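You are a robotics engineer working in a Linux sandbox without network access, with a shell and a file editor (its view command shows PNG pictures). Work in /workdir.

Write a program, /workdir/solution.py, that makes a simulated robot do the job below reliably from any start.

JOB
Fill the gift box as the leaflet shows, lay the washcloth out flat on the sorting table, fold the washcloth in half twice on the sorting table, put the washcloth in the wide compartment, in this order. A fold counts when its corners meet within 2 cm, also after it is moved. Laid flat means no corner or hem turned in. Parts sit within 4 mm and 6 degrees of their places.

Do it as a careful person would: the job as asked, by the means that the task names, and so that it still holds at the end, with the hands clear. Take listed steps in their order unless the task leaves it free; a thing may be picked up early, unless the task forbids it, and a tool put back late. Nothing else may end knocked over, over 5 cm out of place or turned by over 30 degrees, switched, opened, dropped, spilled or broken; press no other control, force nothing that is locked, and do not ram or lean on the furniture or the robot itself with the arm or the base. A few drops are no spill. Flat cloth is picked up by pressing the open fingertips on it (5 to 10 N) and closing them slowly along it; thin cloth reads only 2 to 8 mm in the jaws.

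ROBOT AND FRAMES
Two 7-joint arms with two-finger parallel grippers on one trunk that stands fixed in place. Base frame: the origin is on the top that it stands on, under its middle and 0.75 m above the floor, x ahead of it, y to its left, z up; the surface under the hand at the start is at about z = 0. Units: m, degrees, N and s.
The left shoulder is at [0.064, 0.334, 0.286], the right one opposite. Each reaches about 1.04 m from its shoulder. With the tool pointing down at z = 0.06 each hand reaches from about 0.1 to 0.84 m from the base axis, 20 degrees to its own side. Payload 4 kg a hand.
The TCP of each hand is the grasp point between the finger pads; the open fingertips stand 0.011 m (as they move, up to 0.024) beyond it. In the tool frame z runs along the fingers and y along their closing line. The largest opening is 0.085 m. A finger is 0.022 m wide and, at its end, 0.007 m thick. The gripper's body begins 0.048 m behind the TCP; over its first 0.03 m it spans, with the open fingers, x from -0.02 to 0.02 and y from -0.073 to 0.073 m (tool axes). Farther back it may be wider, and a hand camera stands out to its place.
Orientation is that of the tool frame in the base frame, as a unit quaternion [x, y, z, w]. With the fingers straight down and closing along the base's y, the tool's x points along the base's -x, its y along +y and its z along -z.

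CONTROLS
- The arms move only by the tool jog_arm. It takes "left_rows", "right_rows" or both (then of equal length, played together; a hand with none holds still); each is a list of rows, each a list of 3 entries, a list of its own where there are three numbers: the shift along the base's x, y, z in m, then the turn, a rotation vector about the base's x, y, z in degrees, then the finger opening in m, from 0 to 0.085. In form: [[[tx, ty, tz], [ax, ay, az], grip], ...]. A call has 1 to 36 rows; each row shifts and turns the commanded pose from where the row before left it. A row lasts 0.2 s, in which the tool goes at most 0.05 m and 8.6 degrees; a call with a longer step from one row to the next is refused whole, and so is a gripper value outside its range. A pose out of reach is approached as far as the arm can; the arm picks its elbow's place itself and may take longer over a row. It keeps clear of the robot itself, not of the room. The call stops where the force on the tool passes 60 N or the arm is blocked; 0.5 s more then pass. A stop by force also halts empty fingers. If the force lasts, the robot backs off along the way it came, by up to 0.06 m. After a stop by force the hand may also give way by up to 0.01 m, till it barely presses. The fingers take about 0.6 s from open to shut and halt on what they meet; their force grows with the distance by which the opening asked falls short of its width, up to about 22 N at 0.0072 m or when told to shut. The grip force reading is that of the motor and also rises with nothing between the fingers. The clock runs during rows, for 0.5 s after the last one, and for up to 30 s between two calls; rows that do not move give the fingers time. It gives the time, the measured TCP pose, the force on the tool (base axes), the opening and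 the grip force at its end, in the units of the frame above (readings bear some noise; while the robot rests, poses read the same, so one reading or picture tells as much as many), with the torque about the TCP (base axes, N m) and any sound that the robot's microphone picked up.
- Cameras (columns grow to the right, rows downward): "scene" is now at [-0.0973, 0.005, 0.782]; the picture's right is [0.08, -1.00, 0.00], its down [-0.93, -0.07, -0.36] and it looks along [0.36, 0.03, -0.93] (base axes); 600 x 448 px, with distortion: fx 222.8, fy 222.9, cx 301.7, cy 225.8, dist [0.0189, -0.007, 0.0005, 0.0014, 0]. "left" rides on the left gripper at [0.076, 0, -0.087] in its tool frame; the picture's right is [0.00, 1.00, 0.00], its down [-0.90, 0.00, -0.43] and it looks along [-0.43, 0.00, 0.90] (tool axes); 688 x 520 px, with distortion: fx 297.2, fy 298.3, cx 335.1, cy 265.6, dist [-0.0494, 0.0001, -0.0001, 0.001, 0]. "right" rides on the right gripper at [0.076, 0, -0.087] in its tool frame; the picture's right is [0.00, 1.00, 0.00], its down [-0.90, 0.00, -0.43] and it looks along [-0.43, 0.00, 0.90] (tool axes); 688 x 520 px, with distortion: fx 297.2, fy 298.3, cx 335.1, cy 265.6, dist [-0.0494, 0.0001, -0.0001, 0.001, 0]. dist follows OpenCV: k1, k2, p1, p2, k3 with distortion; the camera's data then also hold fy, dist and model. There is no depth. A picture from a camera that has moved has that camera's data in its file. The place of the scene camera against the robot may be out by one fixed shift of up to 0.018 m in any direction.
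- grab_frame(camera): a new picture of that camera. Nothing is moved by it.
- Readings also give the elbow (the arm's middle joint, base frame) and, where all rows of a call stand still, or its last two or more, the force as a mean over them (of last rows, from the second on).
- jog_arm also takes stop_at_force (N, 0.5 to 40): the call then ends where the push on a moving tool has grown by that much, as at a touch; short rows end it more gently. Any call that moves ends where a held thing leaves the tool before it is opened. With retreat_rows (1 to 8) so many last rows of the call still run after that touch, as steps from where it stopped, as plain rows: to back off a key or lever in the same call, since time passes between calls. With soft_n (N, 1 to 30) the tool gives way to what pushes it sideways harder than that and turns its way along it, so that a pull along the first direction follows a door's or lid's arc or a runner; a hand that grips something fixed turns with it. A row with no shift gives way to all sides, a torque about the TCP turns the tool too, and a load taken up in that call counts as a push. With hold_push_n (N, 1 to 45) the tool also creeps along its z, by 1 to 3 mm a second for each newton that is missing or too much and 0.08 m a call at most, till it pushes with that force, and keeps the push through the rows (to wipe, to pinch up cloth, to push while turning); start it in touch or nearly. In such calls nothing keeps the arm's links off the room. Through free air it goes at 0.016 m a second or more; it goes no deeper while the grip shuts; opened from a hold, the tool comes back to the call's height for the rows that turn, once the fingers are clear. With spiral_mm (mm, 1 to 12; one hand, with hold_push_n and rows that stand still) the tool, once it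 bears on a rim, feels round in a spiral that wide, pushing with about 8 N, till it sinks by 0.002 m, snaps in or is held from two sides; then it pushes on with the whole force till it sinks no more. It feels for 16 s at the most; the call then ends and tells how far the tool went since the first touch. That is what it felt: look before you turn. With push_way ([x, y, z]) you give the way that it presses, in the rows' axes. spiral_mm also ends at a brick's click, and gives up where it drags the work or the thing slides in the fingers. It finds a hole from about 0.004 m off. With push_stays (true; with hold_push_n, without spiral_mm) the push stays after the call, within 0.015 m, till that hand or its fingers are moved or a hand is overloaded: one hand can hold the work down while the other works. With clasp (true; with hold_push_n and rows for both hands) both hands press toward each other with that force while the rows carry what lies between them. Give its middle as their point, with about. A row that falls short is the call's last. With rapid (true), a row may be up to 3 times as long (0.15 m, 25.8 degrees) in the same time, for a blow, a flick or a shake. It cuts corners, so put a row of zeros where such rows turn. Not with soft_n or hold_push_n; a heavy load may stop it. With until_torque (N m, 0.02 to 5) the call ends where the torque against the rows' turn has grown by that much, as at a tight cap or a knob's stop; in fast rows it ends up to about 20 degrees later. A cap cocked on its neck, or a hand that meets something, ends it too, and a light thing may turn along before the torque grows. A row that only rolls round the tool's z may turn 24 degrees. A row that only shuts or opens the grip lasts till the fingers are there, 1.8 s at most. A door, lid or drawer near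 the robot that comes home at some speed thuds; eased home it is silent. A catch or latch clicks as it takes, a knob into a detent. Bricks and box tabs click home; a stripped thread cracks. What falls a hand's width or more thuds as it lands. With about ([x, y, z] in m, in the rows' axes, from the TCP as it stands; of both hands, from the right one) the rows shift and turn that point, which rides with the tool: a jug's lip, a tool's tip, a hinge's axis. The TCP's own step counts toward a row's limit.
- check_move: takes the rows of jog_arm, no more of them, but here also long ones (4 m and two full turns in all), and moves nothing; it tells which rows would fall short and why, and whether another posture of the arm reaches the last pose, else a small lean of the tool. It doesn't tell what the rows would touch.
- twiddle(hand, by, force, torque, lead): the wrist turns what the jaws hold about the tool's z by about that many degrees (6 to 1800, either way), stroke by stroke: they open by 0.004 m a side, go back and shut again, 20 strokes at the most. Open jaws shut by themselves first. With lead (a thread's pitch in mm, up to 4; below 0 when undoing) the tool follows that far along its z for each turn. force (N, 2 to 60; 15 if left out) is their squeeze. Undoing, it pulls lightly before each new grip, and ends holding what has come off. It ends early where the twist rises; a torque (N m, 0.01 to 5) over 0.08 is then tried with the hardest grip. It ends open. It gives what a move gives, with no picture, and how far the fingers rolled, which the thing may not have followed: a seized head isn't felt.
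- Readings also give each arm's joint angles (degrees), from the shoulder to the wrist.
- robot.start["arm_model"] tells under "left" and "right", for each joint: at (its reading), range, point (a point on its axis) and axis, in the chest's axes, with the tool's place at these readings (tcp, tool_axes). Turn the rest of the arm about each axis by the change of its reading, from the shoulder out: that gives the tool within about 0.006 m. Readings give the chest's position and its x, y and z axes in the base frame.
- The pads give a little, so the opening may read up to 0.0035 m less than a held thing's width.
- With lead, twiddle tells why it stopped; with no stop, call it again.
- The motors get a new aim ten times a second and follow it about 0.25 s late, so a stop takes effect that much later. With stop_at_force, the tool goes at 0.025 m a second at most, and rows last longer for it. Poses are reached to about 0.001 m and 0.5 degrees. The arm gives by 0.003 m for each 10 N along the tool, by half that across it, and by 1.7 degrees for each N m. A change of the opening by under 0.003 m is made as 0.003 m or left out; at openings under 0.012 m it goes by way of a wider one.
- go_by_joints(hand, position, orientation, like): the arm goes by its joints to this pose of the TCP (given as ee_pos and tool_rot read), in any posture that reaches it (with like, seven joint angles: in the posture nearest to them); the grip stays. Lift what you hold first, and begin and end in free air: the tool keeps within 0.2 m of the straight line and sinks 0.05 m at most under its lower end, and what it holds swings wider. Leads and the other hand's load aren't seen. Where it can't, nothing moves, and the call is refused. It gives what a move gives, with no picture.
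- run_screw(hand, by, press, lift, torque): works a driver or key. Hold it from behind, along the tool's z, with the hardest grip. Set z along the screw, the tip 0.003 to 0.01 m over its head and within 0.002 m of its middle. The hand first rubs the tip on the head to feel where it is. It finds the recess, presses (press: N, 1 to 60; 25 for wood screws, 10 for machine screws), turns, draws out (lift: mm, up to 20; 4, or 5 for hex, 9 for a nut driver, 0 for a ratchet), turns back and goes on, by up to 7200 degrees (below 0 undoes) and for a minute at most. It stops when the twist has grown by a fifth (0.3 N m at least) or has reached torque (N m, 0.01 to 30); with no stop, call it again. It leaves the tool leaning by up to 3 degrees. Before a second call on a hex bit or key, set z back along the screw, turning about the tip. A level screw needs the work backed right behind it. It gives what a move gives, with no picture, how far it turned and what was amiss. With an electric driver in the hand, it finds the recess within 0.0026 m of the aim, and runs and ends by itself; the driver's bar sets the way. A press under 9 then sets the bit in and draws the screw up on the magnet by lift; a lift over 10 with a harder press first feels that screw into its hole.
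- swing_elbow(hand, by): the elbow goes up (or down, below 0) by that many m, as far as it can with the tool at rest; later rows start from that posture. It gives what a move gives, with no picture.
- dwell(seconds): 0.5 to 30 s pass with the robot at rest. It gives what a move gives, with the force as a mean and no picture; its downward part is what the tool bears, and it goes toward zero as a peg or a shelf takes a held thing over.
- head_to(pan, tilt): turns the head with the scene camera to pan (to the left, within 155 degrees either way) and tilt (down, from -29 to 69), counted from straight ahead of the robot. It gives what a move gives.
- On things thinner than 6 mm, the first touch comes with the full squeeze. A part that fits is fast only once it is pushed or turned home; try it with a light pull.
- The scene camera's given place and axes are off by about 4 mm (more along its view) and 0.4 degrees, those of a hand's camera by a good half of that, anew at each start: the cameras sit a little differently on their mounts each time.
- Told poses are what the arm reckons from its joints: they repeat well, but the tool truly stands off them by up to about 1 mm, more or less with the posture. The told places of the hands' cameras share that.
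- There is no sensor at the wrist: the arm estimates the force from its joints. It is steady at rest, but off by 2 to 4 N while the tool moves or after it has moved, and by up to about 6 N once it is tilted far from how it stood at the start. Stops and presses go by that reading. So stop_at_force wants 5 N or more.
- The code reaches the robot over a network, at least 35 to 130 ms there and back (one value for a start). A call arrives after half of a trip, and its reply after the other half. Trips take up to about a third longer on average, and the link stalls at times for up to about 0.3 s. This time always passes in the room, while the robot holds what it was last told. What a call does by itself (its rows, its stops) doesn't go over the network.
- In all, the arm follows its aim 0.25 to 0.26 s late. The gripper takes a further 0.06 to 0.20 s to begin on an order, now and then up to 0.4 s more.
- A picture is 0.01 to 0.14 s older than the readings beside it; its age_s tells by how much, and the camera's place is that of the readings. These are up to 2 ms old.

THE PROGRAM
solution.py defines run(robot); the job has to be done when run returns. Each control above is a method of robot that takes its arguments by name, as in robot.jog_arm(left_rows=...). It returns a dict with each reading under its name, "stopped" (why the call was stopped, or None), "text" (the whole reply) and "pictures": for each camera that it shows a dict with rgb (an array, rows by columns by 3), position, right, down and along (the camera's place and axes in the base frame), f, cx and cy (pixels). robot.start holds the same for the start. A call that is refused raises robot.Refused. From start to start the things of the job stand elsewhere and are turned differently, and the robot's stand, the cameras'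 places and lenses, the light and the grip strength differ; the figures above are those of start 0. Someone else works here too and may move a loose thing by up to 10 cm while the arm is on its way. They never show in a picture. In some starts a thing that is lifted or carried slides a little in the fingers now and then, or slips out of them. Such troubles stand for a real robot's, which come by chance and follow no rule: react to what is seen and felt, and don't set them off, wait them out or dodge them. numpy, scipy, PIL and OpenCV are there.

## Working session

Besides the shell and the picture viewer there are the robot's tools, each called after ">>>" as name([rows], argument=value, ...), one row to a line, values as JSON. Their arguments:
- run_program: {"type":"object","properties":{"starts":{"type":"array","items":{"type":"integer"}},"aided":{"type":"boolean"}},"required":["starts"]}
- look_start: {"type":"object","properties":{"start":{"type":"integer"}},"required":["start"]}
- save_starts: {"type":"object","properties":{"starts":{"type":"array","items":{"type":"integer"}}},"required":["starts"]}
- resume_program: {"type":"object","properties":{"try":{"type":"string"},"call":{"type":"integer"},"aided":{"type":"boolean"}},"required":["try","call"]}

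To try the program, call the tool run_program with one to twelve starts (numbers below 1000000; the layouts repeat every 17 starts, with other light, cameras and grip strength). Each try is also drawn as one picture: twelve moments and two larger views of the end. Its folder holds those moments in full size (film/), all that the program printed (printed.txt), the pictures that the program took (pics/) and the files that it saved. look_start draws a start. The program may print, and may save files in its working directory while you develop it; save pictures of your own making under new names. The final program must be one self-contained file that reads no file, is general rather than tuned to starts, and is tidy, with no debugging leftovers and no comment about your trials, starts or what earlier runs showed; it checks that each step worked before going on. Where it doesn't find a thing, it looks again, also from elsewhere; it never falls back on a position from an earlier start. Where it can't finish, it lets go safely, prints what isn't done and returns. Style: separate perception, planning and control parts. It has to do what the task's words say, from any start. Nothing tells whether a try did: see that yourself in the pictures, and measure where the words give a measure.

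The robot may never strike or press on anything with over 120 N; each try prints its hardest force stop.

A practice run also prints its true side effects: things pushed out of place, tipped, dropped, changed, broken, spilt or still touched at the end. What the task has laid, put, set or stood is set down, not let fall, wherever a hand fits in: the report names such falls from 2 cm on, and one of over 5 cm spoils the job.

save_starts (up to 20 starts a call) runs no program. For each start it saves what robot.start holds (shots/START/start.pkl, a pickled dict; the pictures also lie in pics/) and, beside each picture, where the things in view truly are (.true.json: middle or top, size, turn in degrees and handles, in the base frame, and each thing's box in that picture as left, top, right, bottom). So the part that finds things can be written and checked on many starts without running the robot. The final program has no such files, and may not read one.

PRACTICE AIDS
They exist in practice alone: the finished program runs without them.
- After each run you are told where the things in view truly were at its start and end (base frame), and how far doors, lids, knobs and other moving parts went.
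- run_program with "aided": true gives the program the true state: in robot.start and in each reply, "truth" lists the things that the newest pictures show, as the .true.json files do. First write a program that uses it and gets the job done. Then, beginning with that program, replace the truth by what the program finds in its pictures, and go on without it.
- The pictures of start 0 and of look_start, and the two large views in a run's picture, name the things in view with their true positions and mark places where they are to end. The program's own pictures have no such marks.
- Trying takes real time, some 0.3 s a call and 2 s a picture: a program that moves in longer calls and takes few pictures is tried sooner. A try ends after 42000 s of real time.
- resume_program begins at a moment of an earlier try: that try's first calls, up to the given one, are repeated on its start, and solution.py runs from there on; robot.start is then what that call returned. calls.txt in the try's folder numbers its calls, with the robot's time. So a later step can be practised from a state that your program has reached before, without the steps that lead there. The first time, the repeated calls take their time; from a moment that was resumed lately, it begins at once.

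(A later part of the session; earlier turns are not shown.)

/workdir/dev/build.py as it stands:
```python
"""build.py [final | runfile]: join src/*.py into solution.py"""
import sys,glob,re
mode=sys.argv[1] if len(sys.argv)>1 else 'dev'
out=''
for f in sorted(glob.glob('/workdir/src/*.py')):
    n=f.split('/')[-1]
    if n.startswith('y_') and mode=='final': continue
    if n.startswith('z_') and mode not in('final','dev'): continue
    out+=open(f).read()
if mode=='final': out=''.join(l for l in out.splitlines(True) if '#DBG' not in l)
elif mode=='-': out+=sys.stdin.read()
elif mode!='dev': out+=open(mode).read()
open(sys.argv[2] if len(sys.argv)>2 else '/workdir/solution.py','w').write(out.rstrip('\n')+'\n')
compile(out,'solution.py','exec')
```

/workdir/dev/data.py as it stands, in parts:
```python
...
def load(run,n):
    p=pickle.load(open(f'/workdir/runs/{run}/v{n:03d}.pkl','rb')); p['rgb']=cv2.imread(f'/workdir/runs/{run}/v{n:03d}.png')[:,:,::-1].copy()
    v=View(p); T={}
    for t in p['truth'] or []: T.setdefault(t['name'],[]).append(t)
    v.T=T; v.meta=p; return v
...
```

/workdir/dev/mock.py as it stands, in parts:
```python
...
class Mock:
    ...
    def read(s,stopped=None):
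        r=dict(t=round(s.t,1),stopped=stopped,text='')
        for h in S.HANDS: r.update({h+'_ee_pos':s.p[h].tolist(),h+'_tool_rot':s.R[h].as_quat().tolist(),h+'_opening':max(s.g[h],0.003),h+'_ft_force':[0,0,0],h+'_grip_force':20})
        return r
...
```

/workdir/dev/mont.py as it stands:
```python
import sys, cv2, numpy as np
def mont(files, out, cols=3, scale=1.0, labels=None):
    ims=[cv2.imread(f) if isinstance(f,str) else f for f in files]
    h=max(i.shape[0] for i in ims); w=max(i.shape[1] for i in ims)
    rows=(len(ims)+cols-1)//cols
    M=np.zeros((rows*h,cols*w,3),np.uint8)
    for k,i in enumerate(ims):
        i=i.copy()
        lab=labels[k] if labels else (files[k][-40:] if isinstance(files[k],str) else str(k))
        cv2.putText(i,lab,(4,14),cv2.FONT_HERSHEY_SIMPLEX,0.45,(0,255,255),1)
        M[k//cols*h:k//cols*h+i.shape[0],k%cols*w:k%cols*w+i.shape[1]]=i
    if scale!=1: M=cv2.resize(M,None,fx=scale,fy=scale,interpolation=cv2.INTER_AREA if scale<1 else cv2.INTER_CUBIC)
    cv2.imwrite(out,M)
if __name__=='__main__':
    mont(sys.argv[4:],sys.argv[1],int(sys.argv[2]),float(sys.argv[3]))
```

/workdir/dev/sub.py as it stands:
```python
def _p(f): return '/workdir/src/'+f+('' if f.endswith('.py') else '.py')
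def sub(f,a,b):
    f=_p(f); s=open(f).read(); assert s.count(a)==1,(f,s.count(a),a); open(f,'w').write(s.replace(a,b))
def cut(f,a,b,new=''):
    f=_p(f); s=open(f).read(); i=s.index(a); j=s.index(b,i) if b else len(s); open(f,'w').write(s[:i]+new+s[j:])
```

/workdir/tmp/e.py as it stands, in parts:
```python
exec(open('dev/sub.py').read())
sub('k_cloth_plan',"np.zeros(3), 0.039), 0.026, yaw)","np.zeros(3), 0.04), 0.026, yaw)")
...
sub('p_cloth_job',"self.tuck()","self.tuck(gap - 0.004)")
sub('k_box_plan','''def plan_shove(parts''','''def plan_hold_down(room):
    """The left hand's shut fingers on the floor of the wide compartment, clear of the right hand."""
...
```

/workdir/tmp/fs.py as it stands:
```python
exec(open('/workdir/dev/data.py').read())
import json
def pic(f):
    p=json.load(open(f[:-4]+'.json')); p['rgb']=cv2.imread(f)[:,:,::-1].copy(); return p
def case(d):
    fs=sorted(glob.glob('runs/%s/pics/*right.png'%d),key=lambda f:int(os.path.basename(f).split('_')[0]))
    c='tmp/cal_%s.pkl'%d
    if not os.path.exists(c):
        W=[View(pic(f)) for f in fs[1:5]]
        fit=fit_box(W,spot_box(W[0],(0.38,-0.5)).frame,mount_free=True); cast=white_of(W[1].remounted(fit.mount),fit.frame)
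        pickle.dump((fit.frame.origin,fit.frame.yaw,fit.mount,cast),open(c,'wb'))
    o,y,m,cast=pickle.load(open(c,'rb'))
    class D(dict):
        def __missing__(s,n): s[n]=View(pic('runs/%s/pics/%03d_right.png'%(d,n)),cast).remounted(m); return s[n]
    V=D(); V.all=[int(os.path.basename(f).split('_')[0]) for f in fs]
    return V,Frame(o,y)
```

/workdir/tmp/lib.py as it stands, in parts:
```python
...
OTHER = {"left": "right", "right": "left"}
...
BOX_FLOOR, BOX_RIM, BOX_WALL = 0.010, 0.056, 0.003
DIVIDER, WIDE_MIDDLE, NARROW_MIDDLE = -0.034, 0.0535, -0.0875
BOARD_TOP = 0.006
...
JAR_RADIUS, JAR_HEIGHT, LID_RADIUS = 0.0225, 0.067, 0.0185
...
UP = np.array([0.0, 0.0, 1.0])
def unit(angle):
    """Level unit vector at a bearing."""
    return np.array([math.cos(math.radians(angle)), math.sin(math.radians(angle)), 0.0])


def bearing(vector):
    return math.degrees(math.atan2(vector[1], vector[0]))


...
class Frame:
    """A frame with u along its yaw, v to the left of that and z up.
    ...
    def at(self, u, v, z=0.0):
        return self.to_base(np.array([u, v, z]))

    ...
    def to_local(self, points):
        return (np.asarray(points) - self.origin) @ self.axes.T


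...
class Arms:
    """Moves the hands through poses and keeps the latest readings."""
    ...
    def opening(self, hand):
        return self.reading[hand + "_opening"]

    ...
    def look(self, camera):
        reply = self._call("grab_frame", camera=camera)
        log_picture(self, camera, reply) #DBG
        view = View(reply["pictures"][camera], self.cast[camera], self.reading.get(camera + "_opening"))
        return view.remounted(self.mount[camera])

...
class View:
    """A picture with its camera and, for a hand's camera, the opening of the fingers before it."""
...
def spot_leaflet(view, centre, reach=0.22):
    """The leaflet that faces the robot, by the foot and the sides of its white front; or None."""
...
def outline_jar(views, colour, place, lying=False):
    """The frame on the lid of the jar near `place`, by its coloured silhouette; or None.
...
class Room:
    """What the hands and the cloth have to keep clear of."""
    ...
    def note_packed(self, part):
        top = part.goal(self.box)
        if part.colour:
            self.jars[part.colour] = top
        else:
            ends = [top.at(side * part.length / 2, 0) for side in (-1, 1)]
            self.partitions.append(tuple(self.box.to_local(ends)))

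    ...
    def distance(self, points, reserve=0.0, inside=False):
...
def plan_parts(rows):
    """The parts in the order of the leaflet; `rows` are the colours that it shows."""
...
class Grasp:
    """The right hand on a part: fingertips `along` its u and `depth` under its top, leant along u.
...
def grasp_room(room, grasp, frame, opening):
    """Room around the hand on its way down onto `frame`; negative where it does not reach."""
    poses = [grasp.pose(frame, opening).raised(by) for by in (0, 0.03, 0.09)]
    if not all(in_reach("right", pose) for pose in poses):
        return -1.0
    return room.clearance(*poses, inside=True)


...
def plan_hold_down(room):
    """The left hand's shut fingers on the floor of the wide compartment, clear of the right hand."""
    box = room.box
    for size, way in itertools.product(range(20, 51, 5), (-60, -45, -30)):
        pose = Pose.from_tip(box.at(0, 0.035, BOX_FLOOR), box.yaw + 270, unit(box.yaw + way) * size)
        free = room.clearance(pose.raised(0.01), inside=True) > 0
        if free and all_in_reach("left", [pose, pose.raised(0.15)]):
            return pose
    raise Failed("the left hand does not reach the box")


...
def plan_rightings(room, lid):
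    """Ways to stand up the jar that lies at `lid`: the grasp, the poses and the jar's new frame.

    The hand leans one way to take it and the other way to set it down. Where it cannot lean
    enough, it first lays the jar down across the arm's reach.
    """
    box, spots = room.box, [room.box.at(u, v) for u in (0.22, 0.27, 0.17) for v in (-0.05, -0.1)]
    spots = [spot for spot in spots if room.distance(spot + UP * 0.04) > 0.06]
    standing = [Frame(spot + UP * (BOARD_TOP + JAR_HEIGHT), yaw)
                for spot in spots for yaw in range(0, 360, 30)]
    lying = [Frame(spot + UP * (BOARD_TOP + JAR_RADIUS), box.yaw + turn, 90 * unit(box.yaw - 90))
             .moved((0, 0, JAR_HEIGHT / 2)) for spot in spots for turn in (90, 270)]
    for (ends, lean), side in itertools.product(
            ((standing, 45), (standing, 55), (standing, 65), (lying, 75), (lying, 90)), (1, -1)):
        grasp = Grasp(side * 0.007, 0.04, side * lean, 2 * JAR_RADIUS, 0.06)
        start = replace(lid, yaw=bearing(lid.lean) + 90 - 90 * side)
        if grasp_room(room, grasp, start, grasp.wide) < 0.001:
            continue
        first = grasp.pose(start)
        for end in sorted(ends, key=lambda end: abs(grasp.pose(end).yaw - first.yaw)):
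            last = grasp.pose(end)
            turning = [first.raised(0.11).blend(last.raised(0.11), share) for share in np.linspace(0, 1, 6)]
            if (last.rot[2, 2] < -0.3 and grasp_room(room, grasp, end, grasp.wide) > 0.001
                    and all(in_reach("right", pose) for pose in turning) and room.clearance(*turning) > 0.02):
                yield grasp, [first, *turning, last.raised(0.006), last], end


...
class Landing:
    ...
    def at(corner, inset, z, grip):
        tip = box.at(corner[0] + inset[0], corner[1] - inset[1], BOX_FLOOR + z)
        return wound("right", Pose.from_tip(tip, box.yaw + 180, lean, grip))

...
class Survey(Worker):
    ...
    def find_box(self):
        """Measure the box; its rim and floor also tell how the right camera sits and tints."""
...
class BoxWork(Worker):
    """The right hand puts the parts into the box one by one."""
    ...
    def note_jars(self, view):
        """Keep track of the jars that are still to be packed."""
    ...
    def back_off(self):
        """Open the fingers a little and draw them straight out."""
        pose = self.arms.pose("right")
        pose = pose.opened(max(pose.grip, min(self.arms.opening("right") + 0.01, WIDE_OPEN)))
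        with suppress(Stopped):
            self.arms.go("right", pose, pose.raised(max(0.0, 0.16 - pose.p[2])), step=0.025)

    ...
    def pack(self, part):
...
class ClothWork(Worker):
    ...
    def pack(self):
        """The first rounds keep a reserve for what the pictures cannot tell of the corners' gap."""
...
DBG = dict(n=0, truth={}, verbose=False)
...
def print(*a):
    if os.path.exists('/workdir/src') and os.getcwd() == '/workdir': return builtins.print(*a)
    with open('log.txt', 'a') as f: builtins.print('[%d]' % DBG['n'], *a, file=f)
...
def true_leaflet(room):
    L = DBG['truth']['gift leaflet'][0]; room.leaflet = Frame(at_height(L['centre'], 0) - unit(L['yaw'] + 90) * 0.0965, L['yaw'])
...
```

```bash
cd /workdir && ls runs/166_start282 | head; cat runs/166_start282/*.txt | grep -v "jog_arm\|grab_frame" | cut -c1-260 | head -70; cat dev/data.py | head -30; python3 -c "
import pickle
for d in ('272','273'): print(pickle.load(open('tmp/cal_166_start%s.pkl'%d,'rb')))"; ls runs/166_start282/pics | head -60 | tr '\n' ' '
```

```text
calls.txt
film
film.png
pics
printed.txt
solution.py
2 8.3 s go_by_joints
The pink jar needs another try: stopped in row 3 (right hand): the held thing left the tool; the commanded pose is now the measured one
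The pink jar needs another try: it has fallen over where the hand does not get at it
The pink jar needs another try: it has fallen over where the hand does not get at it
The pink jar needs another try: it has fallen over where the hand does not get at it
The pink jar needs another try: it has fallen over where the hand does not get at it
The pink jar needs another try: it has fallen over where the hand does not get at it
Not done: fill the gift box; lay the washcloth flat, fold it twice and put it in the box (the pink jar is not in the box).
import sys,subprocess,pickle,glob,os
sys.path.insert(0,'/workdir/dev'); os.chdir('/workdir')
subprocess.run('echo "" | python3 dev/build.py - tmp/lib.py',shell=True)
exec(open('/workdir/tmp/lib.py').read())
def load(run,n):
    p=pickle.load(open(f'/workdir/runs/{run}/v{n:03d}.pkl','rb')); p['rgb']=cv2.imread(f'/workdir/runs/{run}/v{n:03d}.png')[:,:,::-1].copy()
    v=View(p); T={}
    for t in p['truth'] or []: T.setdefault(t['name'],[]).append(t)
    v.T=T; v.meta=p; return v
RUNS=['039_start%d'%s for s in (0,3,27,48,67,77)]
def show(v,pts=(),gain=1.6,col=(0,255,0)):
    im=cv2.convertScaleAbs(v.rgb[:,:,::-1].copy(),alpha=gain)
    for q in v.project(np.reshape(pts,(-1,3))): cv2.circle(im,tuple((q*16).astype(int).tolist()),12,col,-1,cv2.LINE_AA,4)
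    return im
from mont import mont
def calibrated(r):
    V={n:load(r,n) for n in range(1,12)}
    g=fit_box([V[n] for n in (1,2,3,4)],spot_box(V[1],(0.38,-0.5)).frame,mount_free=True)
    l=fit_box([V[11]],g.frame,NO_PLAY,True)
    V={n:load(r,n) for n in range(1,12)}
    V={n:v.remounted(g.mount if n<9 else l.mount) for n,v in V.items()}
    cr,cl=white_of(V[2],g.frame),white_of(V[11],g.frame)
    for n,v in V.items(): v.cast=cr if n<9 else cl
    return V,g.frame
np.set_printoptions(precision=1,suppress=True,linewidth=200)
def seen(run,n):
    v=load(run,n); v.cast=v.meta['cast']; w=v.remounted(v.meta['mount']); return w
def gray(a,lo,hi): return cv2.cvtColor((np.clip((a-lo)/(hi-lo),0,1)*255).astype(np.uint8),cv2.COLOR_GRAY2BGR)
(array([ 0.32685459, -0.41967294,  0.        ]), np.float64(-45.086662141197856), array([ 9.23634019e-04,  5.37506282e-04, -6.61484070e-03, -6.06577208e-03,
        3.37930204e-03,  2.36229412e-05]), array([1.0816905 , 1.0199691 , 0.89834046], dtype=float32))
(array([ 0.32729199, -0.41988148,  0.        ]), np.float64(-45.058076439697466), array([-0.0002728 , -0.0017029 , -0.00145067, -0.00366506, -0.00045703,
       -0.00012318]), array([0.97451925, 0.9971591 , 1.0283216 ], dtype=float32))
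000_left.json 000_left.png 000_right.json 000_right.png 000_scene.json 000_scene.png 006_left.json 006_left.png 010_right.json 010_right.png 012_right.json 012_right.png 015_right.json 015_right.png 017_right.json 017_right.png 020_right.json 020_right.png 022_left.json 022_left.png 025_left.json 025_left.png 029_right.json 029_right.png 031_right.json 031_right.png 040_right.json 040_right.png 057_right.json 057_right.png 060_right.json 060_right.png 062_right.json 062_right.png 071_right.json 071_right.png 081_right.json 081_right.png 084_right.json 084_right.png 086_right.json 086_right.png 094_right.json 094_right.png 105_right.json 105_right.png 107_right.json 107_right.png 110_right.json 110_right.png 112_right.json 112_right.png 122_right.json 122_right.png 125_right.json 125_right.png 127_right.json 127_right.png 130_right.json 130_right.png 
```

```bash
cd /workdir && cat > tmp/t2.py <<'EOF'
exec(open('tmp/fs.py').read())
import time
np.set_printoptions(precision=3)
V,box=case('166_start282'); builtins.print(V.all, box)
builtins.print(pickle.load(open('tmp/cal_166_start282.pkl','rb')))
EOF
python3 tmp/t2.py; sed -n 84,135p runs/166_start282/calls.txt | tr '\n' ';'; cat tmp/m.py
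```

```text
[0, 10, 12, 15, 17, 20, 29, 31, 40, 57, 60, 62, 71, 81, 84, 86, 94, 105, 107, 110, 112, 122, 125, 127, 130, 133, 135, 138, 140, 143, 146, 148, 150, 154, 156, 158] Frame(origin=array([ 0.327, -0.42 ,  0.   ]), yaw=np.float64(-44.89316174876088), lean=(0.0, 0.0, 0.0))
(array([ 0.327, -0.42 ,  0.   ]), np.float64(-44.89316174876088), array([ 0.   , -0.001, -0.003, -0.003,  0.005, -0.   ]), array([1.067, 1.036, 0.898], dtype=float32))
84 149.7 s grab_frame;85 151.8 s jog_arm;86 151.9 s grab_frame;87 155.0 s jog_arm;88 155.0 s grab_frame;89 157.3 s jog_arm;90 157.4 s grab_frame;91 158.3 s jog_arm;92 160.1 s jog_arm;93 161.1 s jog_arm;94 162.5 s jog_arm;95 163.4 s jog_arm;96 164.8 s jog_arm;97 167.3 s jog_arm;98 171.1 s jog_arm;99 171.1 s grab_frame;100 172.5 s jog_arm;101 172.6 s grab_frame;102 176.4 s jog_arm;103 176.6 s grab_frame;104 177.9 s jog_arm;105 180.9 s jog_arm;106 181.0 s grab_frame;107 182.3 s jog_arm;108 182.4 s grab_frame;109 185.5 s jog_arm;110 185.5 s grab_frame;111 186.9 s jog_arm;112 189.9 s jog_arm;113 190.0 s grab_frame;114 191.3 s jog_arm;115 191.4 s grab_frame;116 194.5 s jog_arm;117 194.5 s grab_frame;118 195.9 s jog_arm;119 198.9 s jog_arm;120 199.0 s grab_frame;121 201.1 s jog_arm;122 201.1 s grab_frame;123 204.2 s jog_arm;124 204.3 s grab_frame;125 205.7 s jog_arm;126 208.8 s jog_arm;127 208.8 s grab_frame;128 210.2 s jog_arm;129 210.2 s grab_frame;130 213.3 s jog_arm;131 213.4 s grab_frame;132 214.8 s jog_arm;133 216.4 s jog_arm;134 217.9 s jog_arm;import cv2,sys,numpy as np
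d=sys.argv[1]; ims=[]
for n in sys.argv[2:]:
    import glob
    f=glob.glob('%s/pics/%03d_*.png'%(d,int(n)))[0]; im=cv2.resize(cv2.imread(f),(688,520)); cv2.putText(im,n,(5,20),0,0.7,(0,255,255),2); ims.append(im)
while len(ims)%2: ims.append(ims[0]*0)
cv2.imwrite('tmp/a.png',np.vstack([np.hstack(ims[k:k+2]) for k in range(0,len(ims),2)]))
```

```bash
cd /workdir && python3 tmp/m.py runs/166_start282 94 105 107 110 112 122; cat runs/166_start282/pics/105_right.json | head -c 600
```

```text
{"position": [0.1897, -0.547, 0.2353], "right": [-0.7088, 0.7054, -0.0042], "down": [0.6372, 0.6428, 0.425], "along": [0.3026, 0.2986, -0.9052], "f": 297.2, "cx": 335.1, "cy": 265.6, "fy": 298.3, "dist": [-0.0494, 0.0001, -0.0001, 0.001, 0], "model": "radial", "age_s": 0.099}
```

View /workdir/tmp/a.png

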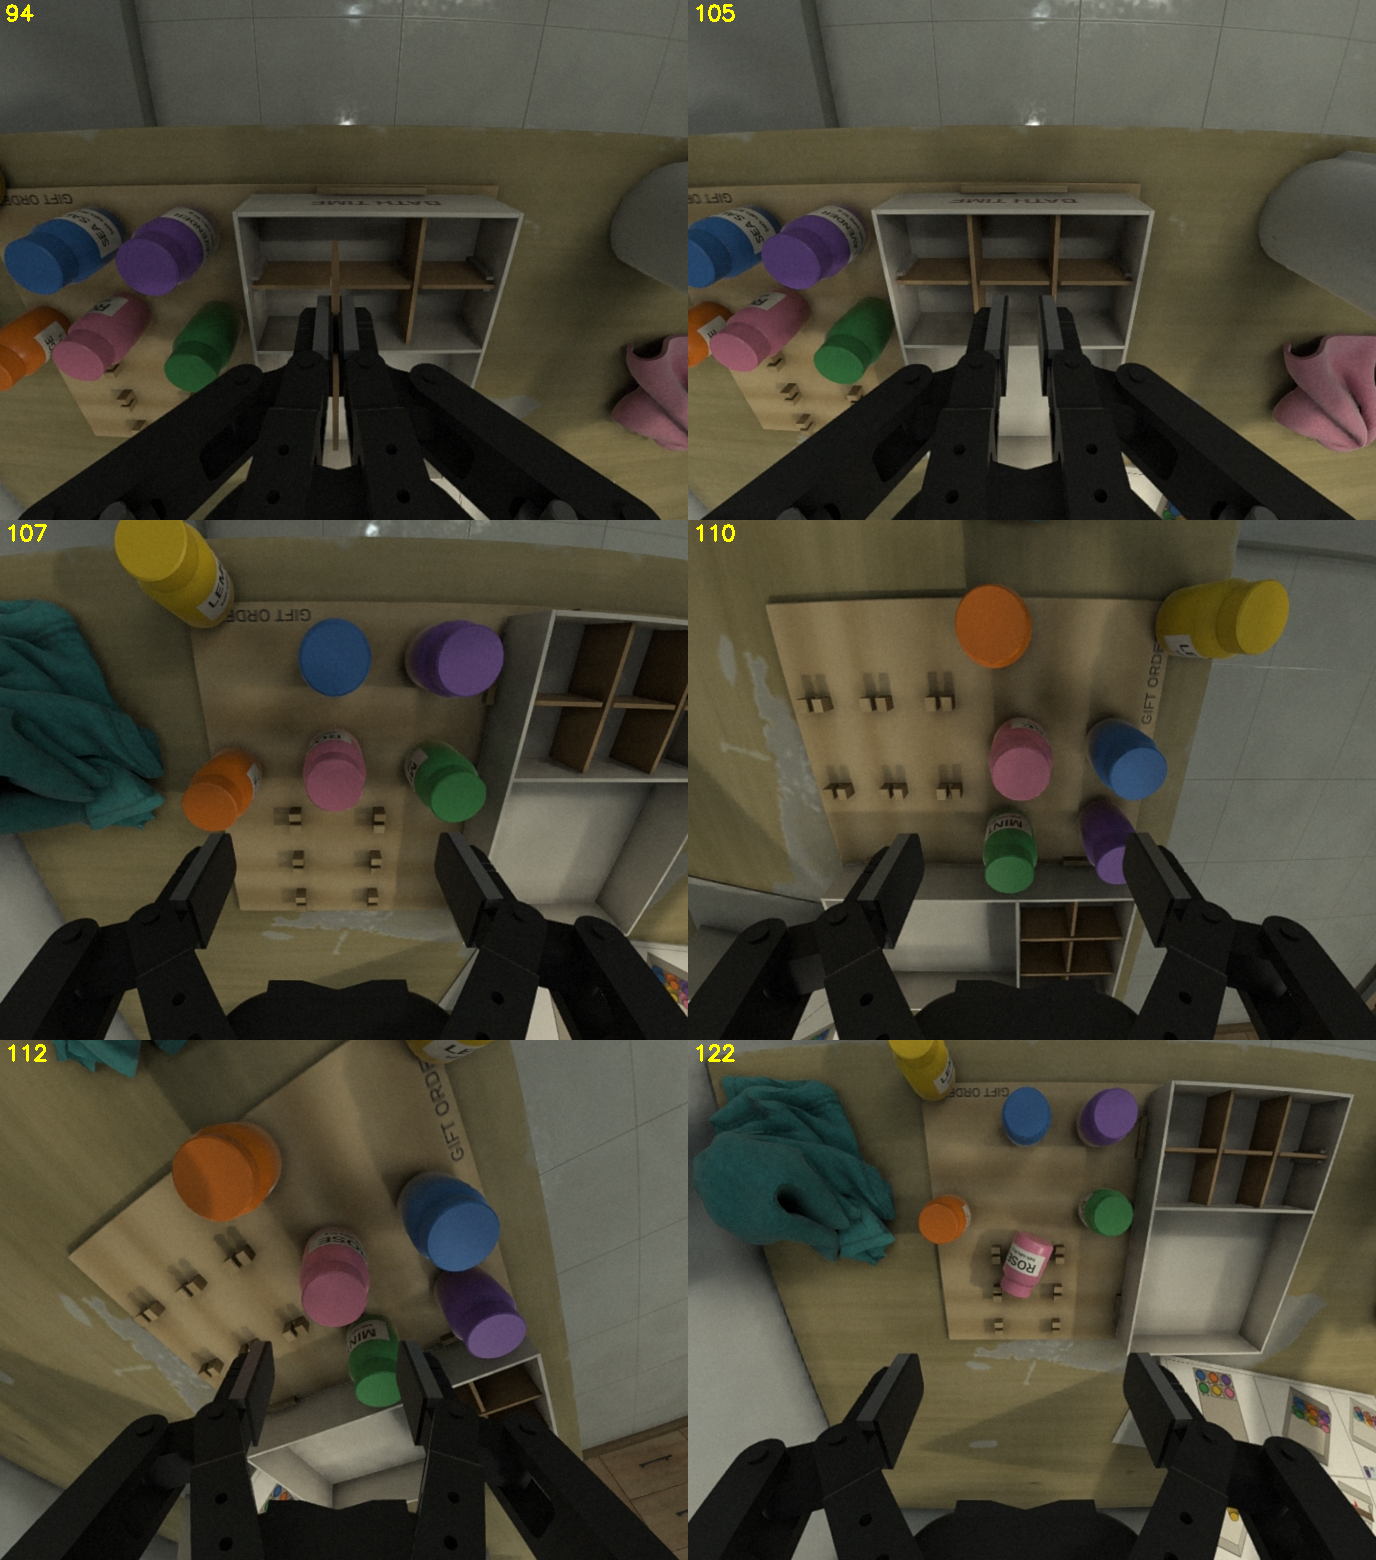

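```bash
cd /workdir && cat > tmp/t2.py <<'EOF'
exec(open('tmp/fs.py').read())
import time
np.set_printoptions(precision=3)
V,box=case('166_start282')
room=Room(); room.box=box
room.leaflet=spot_leaflet(View(pic('runs/166_start282/pics/006_left.png')),(0.3,-0.13)).frame
w=BoxWork(None,room); w.note_jars(V[20]); w.note_jars(V[122])
for c,l in room.jars.items(): builtins.print(c, box.to_local(l.origin), l.tilt)
lid=outline_jar([V[125],V[127]],'pink',room.jars['pink'].origin,lying=True); builtins.print(lid, box.to_local(lid.origin), room.leaflet)
del room.jars['pink']
pickle.dump(({c:(l.origin,l.yaw,l.lean) for c,l in room.jars.items()},(lid.origin,lid.yaw,lid.lean),(room.leaflet.origin,room.leaflet.yaw)),open('tmp/s282.pkl','wb'))
for u in (0.22,0.27,0.17):
    for v in (-0.05,-0.1): builtins.print(u,v,room.distance(box.at(u,v,0.04)))
for lean in (45,55,65,75,90):
    for side in (1,-1):
        grasp = Grasp(side * 0.007, 0.04, side * lean, 2 * JAR_RADIUS, 0.06)
        start = replace(lid, yaw=bearing(lid.lean) + 90 - 90 * side)
        builtins.print(lean,side,grasp_room(room, grasp, start, grasp.wide))
t=time.time(); R=list(itertools.islice(plan_rightings(room,lid),3)); builtins.print(len(R),time.time()-t)
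EOF
python3 tmp/t2.py
```

```text
orange [ 0.32  -0.009  0.031] 103.38185372692193
pink [0.226 0.049 0.064] 40.9500288031278
blue [ 0.215 -0.114  0.072] 1.913846085907316
green [ 0.129 -0.027  0.072] 4.34111790784524
purple [ 0.138 -0.113  0.074] 2.023186287710431
Frame(origin=array([ 0.533, -0.535,  0.031]), yaw=0.0, lean=array([82.194, 35.869,  0.   ])) [0.228 0.064 0.031] Frame(origin=array([ 0.352, -0.133,  0.   ]), yaw=np.float64(-58.35602987775626), lean=array([0., 0., 0.]))
0.22 -0.05 0.03885547182560839
0.22 -0.1 -0.008223736861402353
0.27 -0.05 -0.0021648729420787743
0.27 -0.1 0.02925637210376348
0.17 -0.05 0.02204746446874234
0.17 -0.1 0.010606522312818084
45 1 0.008205805985287975
45 -1 0.008205805985287988
55 1 0.009996917697455787
55 -1 0.0099969176974558
65 1 0.01190739040871956
65 -1 0.011907390408719564
75 1 0.013879175372493365
75 -1 0.013879175372493365
90 1 0.013507382922562684
90 -1 0.013507382922562684
0 0.02943730354309082
```

```bash
cd /workdir && python3 - <<'EOF'
exec(open('dev/sub.py').read())
sub('k_box_plan','''    box, spots = room.box, [room.box.at(u, v) for u in (0.22, 0.27, 0.17) for v in (-0.05, -0.1)]
    spots = [spot for spot in spots if room.distance(spot + UP * 0.04) > 0.06]
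    standing = [Frame(spot + UP * (BOARD_TOP + JAR_HEIGHT), yaw)
                for spot in spots for yaw in range(0, 360, 30)]
    lying = [Frame(spot + UP * (BOARD_TOP + JAR_RADIUS), box.yaw + turn, 90 * unit(box.yaw - 90))
''','''    box = room.box
    spots = [box.at(u, v, BOARD_TOP) for u in (0.22, 0.27, 0.17) for v in (-0.05, -0.1)
             if room.distance(box.at(u, v, 0.04)) > 0.06] + [box.at(0, WIDE_MIDDLE, BOX_FLOOR)]
    standing = [Frame(spot + UP * JAR_HEIGHT, yaw) for spot in spots for yaw in range(0, 360, 30)]
    lying = [Frame(spot + UP * JAR_RADIUS, box.yaw + turn, 90 * unit(box.yaw - 90))
''')
EOF
cat >> tmp/t2.py <<'EOF'
for g,poses,end in R: builtins.print(g,[(round(p.yaw),p.lean) for p in (poses[0],poses[-1])],box.to_local(end.origin),end.tilt)
EOF
python3 tmp/t2.py | tail -5; sed -n 95,99p runs/166_start282/calls.txt; python3 -c "
import pickle
print(pickle.load(open('tmp/cal_166_start282.pkl','rb')))"; ls runs/148_start225 | head -5; sed -n 26,42p runs/148_start225/calls.txt | tr '\n' ';'; head -5 runs/148_start225/printed.txt
```

```text
90 -1 0.013507382922562684
3 0.026546955108642578
Grasp(along=0.007, depth=0.04, lean=45, width=0.045, wide=0.06) [(24, array([-40.95, -17.87,   0.  ])), (60, array([22.5  , 38.971,  0.   ]))] [0.    0.054 0.077] 0.0
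Grasp(along=0.007, depth=0.04, lean=45, width=0.045, wide=0.06) [(24, array([-40.95, -17.87,   0.  ])), (120, array([-22.5  ,  38.971,   0.   ]))] [0.    0.054 0.077] 0.0
Grasp(along=0.007, depth=0.04, lean=45, width=0.045, wide=0.06) [(24, array([-40.95, -17.87,   0.  ])), (150, array([-38.971,  22.5  ,   0.   ]))] [0.    0.054 0.077] 0.0
95 163.4 s jog_arm
96 164.8 s jog_arm
97 167.3 s jog_arm
98 171.1 s jog_arm
99 171.1 s grab_frame
(array([ 0.32710041, -0.4195179 ,  0.        ]), np.float64(-44.89316174876088), array([ 2.46675281e-04, -8.96907210e-04, -2.65946096e-03, -3.23944056e-03,
        4.62296719e-03, -4.40093024e-05]), array([1.0666356 , 1.0357213 , 0.89764315], dtype=float32))
calls.txt
film.png
printed.txt
solution.py
26 56.5 s grab_frame;27 58.6 s jog_arm;28 58.7 s grab_frame;29 62.0 s jog_arm;30 62.8 s jog_arm;31 64.6 s jog_arm;32 65.8 s jog_arm;33 67.3 s jog_arm;34 70.1 s jog_arm;35 71.1 s jog_arm;36 74.1 s jog_arm;37 74.2 s grab_frame;38 76.8 s jog_arm;39 76.8 s grab_frame;40 82.3 s jog_arm;41 82.4 s grab_frame;42 84.5 s jog_arm;The long strip needs another try: it is not in the fingers
The long strip needs another try: the long strip is not in sight
The long strip needs another try: the long strip is not in sight
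The long strip needs another try: the long strip is not in sight
The long strip needs another try: the long strip is not in sight
```

```bash
cd /workdir && cat > tmp/r60.py <<'EOF'
def run(robot):
    arms, room = Arms(robot), Room()
    t = robot.start["t"]
    cal = {65: ([9.2363e-04, 5.3751e-04, -6.6148e-03, -6.0658e-03, 3.3793e-03, 2.3623e-05], [1.0817, 1.02, 0.8983]),
           77: ([-0.0002728, -0.0017029, -0.00145067, -0.00366506, -0.00045703, -0.00012318], [0.9745, 0.9972, 1.0283]),
           167: ([2.4668e-04, -8.969e-04, -2.6595e-03, -3.2394e-03, 4.623e-03, -4.4e-05], [1.0666, 1.0357, 0.8976])}
    k = min(cal, key=lambda k: abs(k - t))
    arms.look("scene"); T = DBG["truth"]
    room.box = Frame(np.array([0.327, -0.4197, 0.0]), -45.0); true_leaflet(room)
    if abs(k - t) < 2.5: arms.mount["right"], arms.cast["right"] = map(np.array, cal[k])
    else: Survey(arms, room).find_box()
    w = BoxWork(arms, room)
    parts = plan_parts([["pink", "blue", "green"], ["orange", "yellow", "purple"]])
    if t > 120:
        for p in parts[:3]: room.note_packed(p)
        part = parts[3]
    else:
        part = parts[0]; w.vacant = Frame(np.array([0.566, -0.481, 0.048]), -45)
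    over = w.take_over
    def show(tag, cam="right"):
        arms.look(cam); print(tag, [(s["centre"], s["yaw"], s["tilt"]) for s in DBG["truth"].get(part.name, [])], arms.opening("left"), arms.opening("right"))
    w.take_over = lambda hand, pose, opening: (show("before " + hand, hand), over(hand, pose, opening), show("after " + hand, OTHER[hand]))
    for _ in range(2):
        try:
            w.pack(part); builtins.print("packed", arms.reading["t"]); break
        except Exception as e:
            import traceback; builtins.print(traceback.format_exc()[-700:]); w.back_off(); show("failed")
    builtins.print(open("log.txt").read()[-6000:])
EOF
cat tmp/r60.py | python3 dev/build.py -
```

```text
(no output)
```

>>> resume_program(try="166_start272", call=32, aided=true)

```text
start 272: the program ran to its end; ended at 181 s after 70 calls; force stops 0; side effects: none; picture: runs/167_start272/film.png
truly, at the start (base frame, m): long strip middle [0.566, -0.481, 0.028], turned -45.0 degrees; short strip middle [0.495, -0.552, 0.028], turned -45.0 degrees; short strip middle [0.53, -0.516, 0.028], turned -45.0 degrees; pink jar middle [0.453, -0.598, 0.04], turned -7.0 degrees; yellow jar middle [0.417, -0.744, 0.037], turned 25.0 degrees; green jar middle [0.4, -0.544, 0.04], turned -32.0 degrees; purple jar middle [0.346, -0.598, 0.04], turned -107.0 degrees; orange jar middle [0.539, -0.68, 0.037], turned 95.0 degrees; blue jar middle [0.4, -0.651, 0.04], turned -82.0 degrees; washcloth middle [0.089, -0.157, 0.021], its own corners [[0.121, -0.195, 0.003], [0.082, -0.085, 0.005], [0.023, -0.172, 0.03], [0.092, -0.267, 0.003]], 28% lying open; sorting table top [0.362, -0.189, 0.0], turned -45.0 degrees; wide compartment top [0.365, -0.381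, 0.01], turned -45.0 degrees; gift leaflet middle [0.389, -0.051, 0.133], turned -35.0 degrees; gift box middle [0.327, -0.419, 0.031], turned -45.0 degrees; gift board middle [0.407, -0.499, 0.01], turned -45.0 degrees
truly, at the end (base frame, m): long strip middle [0.266, -0.482, 0.03], turned -45.0 degrees; short strip middle [0.495, -0.552, 0.028], turned -45.0 degrees; short strip middle [0.53, -0.516, 0.028], turned -45.0 degrees; pink jar middle [0.453, -0.598, 0.04], turned -8.0 degrees; yellow jar middle [0.416, -0.744, 0.037], turned 25.0 degrees; green jar middle [0.4, -0.545, 0.04], turned -33.0 degrees; purple jar middle [0.346, -0.598, 0.04], turned -108.0 degrees; blue jar middle [0.399, -0.651, 0.04], turned -83.0 degrees; washcloth middle [0.089, -0.157, 0.021], its own corners [[0.121, -0.195, 0.003], [0.082, -0.085, 0.005], [0.023, -0.172, 0.03], [0.092, -0.267, 0.003]], 28% lying open; sorting table top [0.362, -0.189, 0.0], turned -45.0 degrees; wide compartment top [0.365, -0.382, 0.01], turned -45.0 degrees; gift box middle [0.327, -0.42, 0.031], turned -45.0 degrees; gift board middle [0.406, -0.499, 0.01], turned -45.0 degrees; gift leaflet middle [0.389, -0.051, 0.133], turned -35.0 degrees
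truly, parts that move: right drawer of the table slides from 0 (shut) to 310 (open) mm: 0 at the start, 0 to 0 on the way, 0 at the end
4] goal [0.811, 0.039, 0.15] yaw 135/135 F [-0.1  0.7 -0.4] op 0.0055 stopped in row 4 (right hand): the held thing left the tool; the commanded pose is now the measured one
[5] failed [([0.552, -0.497, 0.016], -45.0, 117)] 0.0851 0.0161
[8]   fallen True Frame(origin=array([ 0.55274364, -0.49939264,  0.01562779]), yaw=np.float64(-45.69244057045691), lean=array([-14.8895002 , -14.95237895,   0.        ])) 75 (np.float32(0.08978236), np.float32(2.9925866)) [([0.552, -0.497, 0.016], -45.0, 117)]
[8]   edge grasp Grasp(along=-0.068, depth=np.float64(0.027872677795091658), lean=0, width=0.04, wide=np.float64(0.049317778982157265)) [ 0.00082892  0.0005197  -0.0001212 ] [-1.   0.7  1.1]
[8]   gripped 0.0367 [-0.1 -0.7  4. ] [ 0.60161838 -0.54846967  0.00540024]
[8]   handover Grasp(along=np.float64(-0.06929770381606286), depth=np.float64(0.025587140687736824), lean=-0.28238931432263537, width=0.04, wide=np.float64(0.049317778982157265)) 111.09929246173951 Frame(origin=array([ 0.36483021, -0.38186979,  0.165     ]), yaw=113.18112394378117, lean=array([ 17.71375859, -41.3669283 ,  -0.        ])) Pose(p=array([ 0.33393393, -0.30971773,  0.21520458]), yaw=2.0818314820416646, lean=array([ 17.71375859, -41.3669283 ,  -0.        ]), grip=0.0)
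[9] before left [([0.359, -0.369, 0.154], -66.0, 109)] 0.0405 0.0367
[9]   over left 0.0048 0.0367 [-1.  -0.4  1.9] [-1.3  0.4 -1.9] [-0.00023393  0.00101773 -0.00020458]
[10] after left [([0.359, -0.367, 0.152], -67.0, 105)] 0.0033 0.0572
[11] before right [([0.358, -0.366, 0.152], -67.0, 45)] 0.0029 0.0572
[11]   over right 0.0029 0.0029 [-1.4  1.6 -0.3] [ 0.2 -0.2  0.9] [-0.00069577  0.00015937  0.00096881]
[12] after right [([0.358, -0.366, 0.153], -67.0, 45)] 0.0229 0.0029
[13]   handed back 0.0009161937716262933 [-2.0, 0.4, -0.9] y-0.1 t0/0.3@86 op 0.0029
[13]   holder 0.0009
[14]   rough [1.1, 0.2, 0.0] y-0.0 t0/0.0@45 27
[15]   fine [0.2, 0.6, 0.0] y0.0 t0/0.0@45 28
[15]   grasp long strip Grasp(along=0.0, depth=0.024, lean=0, width=0.003, wide=0.013600000000000001) yaws 135 135 room 0.0120 0.0163
[15]   gripped 0.0029 [-0.9  0.9  1. ]
[16]   box (array([-0.3,  0.1,  0. ]), '-0.11', 68)
[16]   above [0.1, 0.2, -0.2] y-0.2 t0/0.1@130 op 0.0029
[16]    trim [-0.3  0.6  0.6] 0.07 -> [-0.5  0.6  0.4] -0.08
[16]   seat 0.0003 0 [-0.2  1.8  2.5] False
[16]    end off [ 0.9 -0.2  0.3] 0.08
[17]   box (array([-0.3, -0.4,  0. ]), '0.01', 86)
[17]   placed [1.2, 1.0, -0.0] y0.1 t0/0.0@45 True (np.int64(19), np.float32(0.11653866))
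```

```bash
cd /workdir; head -12 runs/167_start272/log.txt | cut -c1-420; head -12 runs/167_start272/printed.txt | cut -c1-200
```

```text
[4]   fallen True Frame(origin=array([ 0.55160058, -0.49829891,  0.01567262]), yaw=np.float64(-45.1896213591003), lean=array([-14.41154059, -14.73632153,   0.        ])) 68 (np.float32(0.120908886), np.float32(3.1099038)) [([0.553, -0.498, 0.016], -45.0, 116)]
[4]   edge grasp Grasp(along=-0.068, depth=np.float64(0.027914860133047156), lean=0, width=0.04, wide=np.float64(0.04943945013487408)) [-2.41388951e-04 -1.88433995e-04 -2.11990726e-05] [-2.   1.   1.1]
[4]   gripped 0.0356 [-0.6  3.9  3.8] [ 0.60118156 -0.54604433  0.00580005]
[4]    jog right t 87.2 [0.81, 0.037, 0.074] goal [0.811, 0.039, 0.15] yaw 135/135 F [-0.1  0.7 -0.4] op 0.0055 stopped in row 4 (right hand): the held thing left the tool; the commanded pose is now the measured one
[5] failed [([0.552, -0.497, 0.016], -45.0, 117)] 0.0851 0.0161
[8]   fallen True Frame(origin=array([ 0.55274364, -0.49939264,  0.01562779]), yaw=np.float64(-45.69244057045691), lean=array([-14.8895002 , -14.95237895,   0.        ])) 75 (np.float32(0.08978236), np.float32(2.9925866)) [([0.552, -0.497, 0.016], -45.0, 117)]
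[8]   edge grasp Grasp(along=-0.068, depth=np.float64(0.027872677795091658), lean=0, width=0.04, wide=np.float64(0.049317778982157265)) [ 0.00082892  0.0005197  -0.0001212 ] [-1.   0.7  1.1]
[8]   gripped 0.0367 [-0.1 -0.7  4. ] [ 0.60161838 -0.54846967  0.00540024]
[8]   handover Grasp(along=np.float64(-0.06929770381606286), depth=np.float64(0.025587140687736824), lean=-0.28238931432263537, width=0.04, wide=np.float64(0.049317778982157265)) 111.09929246173951 Frame(origin=array([ 0.36483021, -0.38186979,  0.165     ]), yaw=113.18112394378117, lean=array([ 17.71375859, -41.3669283 ,  -0.        ])) Pose(p=array([ 0.33393393, -0.30971773,  0.21520458]), yaw=2.0818314820416646, le
[9] before left [([0.359, -0.369, 0.154], -66.0, 109)] 0.0405 0.0367
[9]   over left 0.0048 0.0367 [-1.  -0.4  1.9] [-1.3  0.4 -1.9] [-0.00023393  0.00101773 -0.00020458]
[10] after left [([0.359, -0.367, 0.152], -67.0, 105)] 0.0033 0.0572
on.py", line 2200, in set_upright
    by_edges, roll = self.pick_up_fallen(part, lying)
                     ~~~~~~~~~~~~~~~~~~~^^^^^^^^^^^^^
  File "solution.py", line 2179, in pick_up_fallen
    arms.go("right", *(arms.pose("right").raised(z) for z in (0.01, 0.12)), step=0.02)
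    ~~~~~~~^^^^^^^^^^^^^^^^^^^^^^^^^^^^^^^^^^^^^^^^^^^^^^^^^^^^^^^^^^^^^^^^^^^^^^^^^^^
  File "solution.py", line 328, in go
    self.move({hand: list(poses)}, step, **options)
    ~~~~~~~~~^^^^^^^^^^^^^^^^^^^^^^^^^^^^^^^^^^^^^^
  File "solution.py", line 312, in move
    raise Stopped(trouble)
<run_path>.Stopped: stopped in row 4 (right hand): the held thing left the tool; the commanded pose is now the measured one
```

>>> resume_program(try="166_start273", call=37, aided=true)

```text
start 273: the program ran to its end; ended at 192 s after 70 calls; force stops 0; side effects: none; picture: runs/168_start273/film.png
truly, at the start (base frame, m): long strip middle [0.566, -0.481, 0.028], turned -45.0 degrees; short strip middle [0.495, -0.551, 0.028], turned -45.0 degrees; short strip middle [0.531, -0.516, 0.028], turned -45.0 degrees; pink jar middle [0.453, -0.597, 0.04], turned -7.0 degrees; yellow jar middle [0.435, -0.718, 0.04], turned 44.0 degrees; green jar middle [0.4, -0.544, 0.04], turned -32.0 degrees; purple jar middle [0.347, -0.598, 0.04], turned -107.0 degrees; orange jar middle [0.539, -0.65, 0.04], turned -29.0 degrees; blue jar middle [0.4, -0.651, 0.04], turned -82.0 degrees; washcloth middle [0.146, -0.147, 0.02], its own corners [[0.178, -0.186, 0.003], [0.157, -0.073, 0.005], [0.041, -0.063, 0.007], [0.15, -0.263, 0.003]], 34% lying open; sorting table top [0.362, -0.189, 0.0], turned -45.0 degrees; wide compartment top [0.365, -0.381, 0.01], turned -45.0 degrees; gift leaflet middle [0.466, -0.08, 0.133], turned -48.0 degrees; gift box middle [0.328, -0.419, 0.031], turned -45.0 degrees; gift board middle [0.407, -0.498, 0.01], turned -45.0 degrees
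truly, at the end (base frame, m): long strip middle [0.266, -0.481, 0.03], turned -45.0 degrees; short strip middle [0.495, -0.551, 0.028], turned -45.0 degrees; short strip middle [0.531, -0.516, 0.028], turned -45.0 degrees; pink jar middle [0.454, -0.597, 0.04], turned -7.0 degrees; yellow jar middle [0.435, -0.717, 0.04], turned 44.0 degrees; green jar middle [0.401, -0.544, 0.04], turned -32.0 degrees; purple jar middle [0.347, -0.598, 0.04], turned -107.0 degrees; orange jar middle [0.539, -0.65, 0.04], turned -29.0 degrees; blue jar middle [0.4, -0.651, 0.04], turned -82.0 degrees; washcloth middle [0.146, -0.147, 0.02], its own corners [[0.178, -0.186, 0.003], [0.157, -0.073, 0.005], [0.041, -0.063, 0.007], [0.15, -0.263, 0.003]], 34% lying open; sorting table top [0.362, -0.189, 0.0], turned -45.0 degrees; wide compartment top [0.366, -0.381, 0.01], turned -45.0 degrees; gift box middle [0.328, -0.419, 0.031], turned -45.0 degrees; gift board middle [0.407, -0.498, 0.01], turned -45.0 degrees; gift leaflet middle [0.466, -0.08, 0.133], turned -48.0 degrees
truly, parts that move: right drawer of the table slides from 0 (shut) to 310 (open) mm: 0 at the start, 0 to 0 on the way, 0 at the end
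oal [0.542, -0.144, 0.156] yaw 155/155 F [ 0.1 -1.   0.5] op 0.0 stopped in row 7 (right hand): the held thing left the tool; the commanded pose is now the measured one
[5] failed [([0.268, -0.479, 0.023], -24.0, 111)] 0.0853 0.0099
[8]   fallen True Frame(origin=array([ 0.26790543, -0.47915617,  0.02461471]), yaw=np.float64(-24.68941060871845), lean=array([ 5.55608656, 19.05219802,  0.        ])) 82 (np.float32(3.7246408), np.float32(0.1207957)) [([0.268, -0.479, 0.023], -24.0, 111)]
[8]   edge grasp Grasp(along=-0.015, depth=np.float64(0.03393949170723028), lean=0, width=0.04, wide=np.float64(0.04962438438107501)) [ 0.00065718 -0.00064983  0.00366236] [ 0.5  0.2 -0.1]
[8]   gripped 0.0385 [ 1.2  1.9 -0.9] [ 0.28277954 -0.48656008  0.01052441]
[8]   handover Grasp(along=np.float64(-0.01588370106361192), depth=np.float64(0.03062346335360748), lean=0.32554956850317823, width=0.04, wide=np.float64(0.04962438438107501)) -109.6291866339927 Frame(origin=array([ 0.36483021, -0.38186979,  0.165     ]), yaw=113.18112394378117, lean=array([ 17.71375859, -41.3669283 ,  -0.        ])) Pose(p=array([ 0.33393393, -0.30971773,  0.21520458]), yaw=222.81031057777386, lean=array([ 17.71375859, -41.3669283 ,  -0.        ]), grip=0.0)
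[9] before left [([0.36, -0.369, 0.152], -66.0, 105)] 0.0395 0.038
[9]   over left 0.0031 0.038 [ 0.9 -2.8  2.9] [-3.5  2.4 -3. ] [ 6.60669543e-05 -8.22737325e-05  9.54185358e-05]
[10] after left [([0.358, -0.368, 0.15], -66.0, 103)] 0.0029 0.0585
[11] before right [([0.36, -0.369, 0.153], -67.0, 44)] 0.0029 0.0585
[11]   over right 0.0029 0.0029 [-1.9  0.9  0.3] [-0.8  0.4 -0.1] [-9.57745159e-05 -4.40627644e-04  9.68810039e-04]
[12] after right [([0.359, -0.369, 0.153], -67.0, 44)] 0.0229 0.0029
[13]   handed back -8.380622837370066e-05 [-0.1, 0.7, 1.1] y0.1 t1/0.3@86 op 0.0029
[13]   holder -0.0001
[14]   rough [-0.5, 0.7, 0.0] y0.3 t0/0.0@45 28
[15]   fine [0.2, 0.5, 0.0] y0.1 t0/0.0@45 28
[15]   grasp long strip Grasp(along=0.0, depth=0.024, lean=0, width=0.003, wide=0.013600000000000001) yaws 135 135 room 0.0120 0.0163
[15]   gripped 0.0029 [-1.7 -0.5  1.8]
[16]   box (array([0.2, 0.6, 0. ]), '-0.22', 65)
[16]   above [0.4, 0.4, -0.3] y0.0 t0/0.1@-50 op 0.0029
[16]    trim [-0.5  0.5  0.2] 0.57 -> [-0.7  0.5  0.3] -0.20
[16]   seat 0.0009 0 [-0.5 -0.3  1.6] False
[16]    end off [-0.1 -0.2  0.9] 0.20
[17]   box (array([ 0.1, -0.2,  0. ]), '0.20', 80)
[17]   placed [0.4, 0.5, -0.0] y0.0 t0/0.0@45 True (np.int64(18), np.float32(0.1058086))
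```

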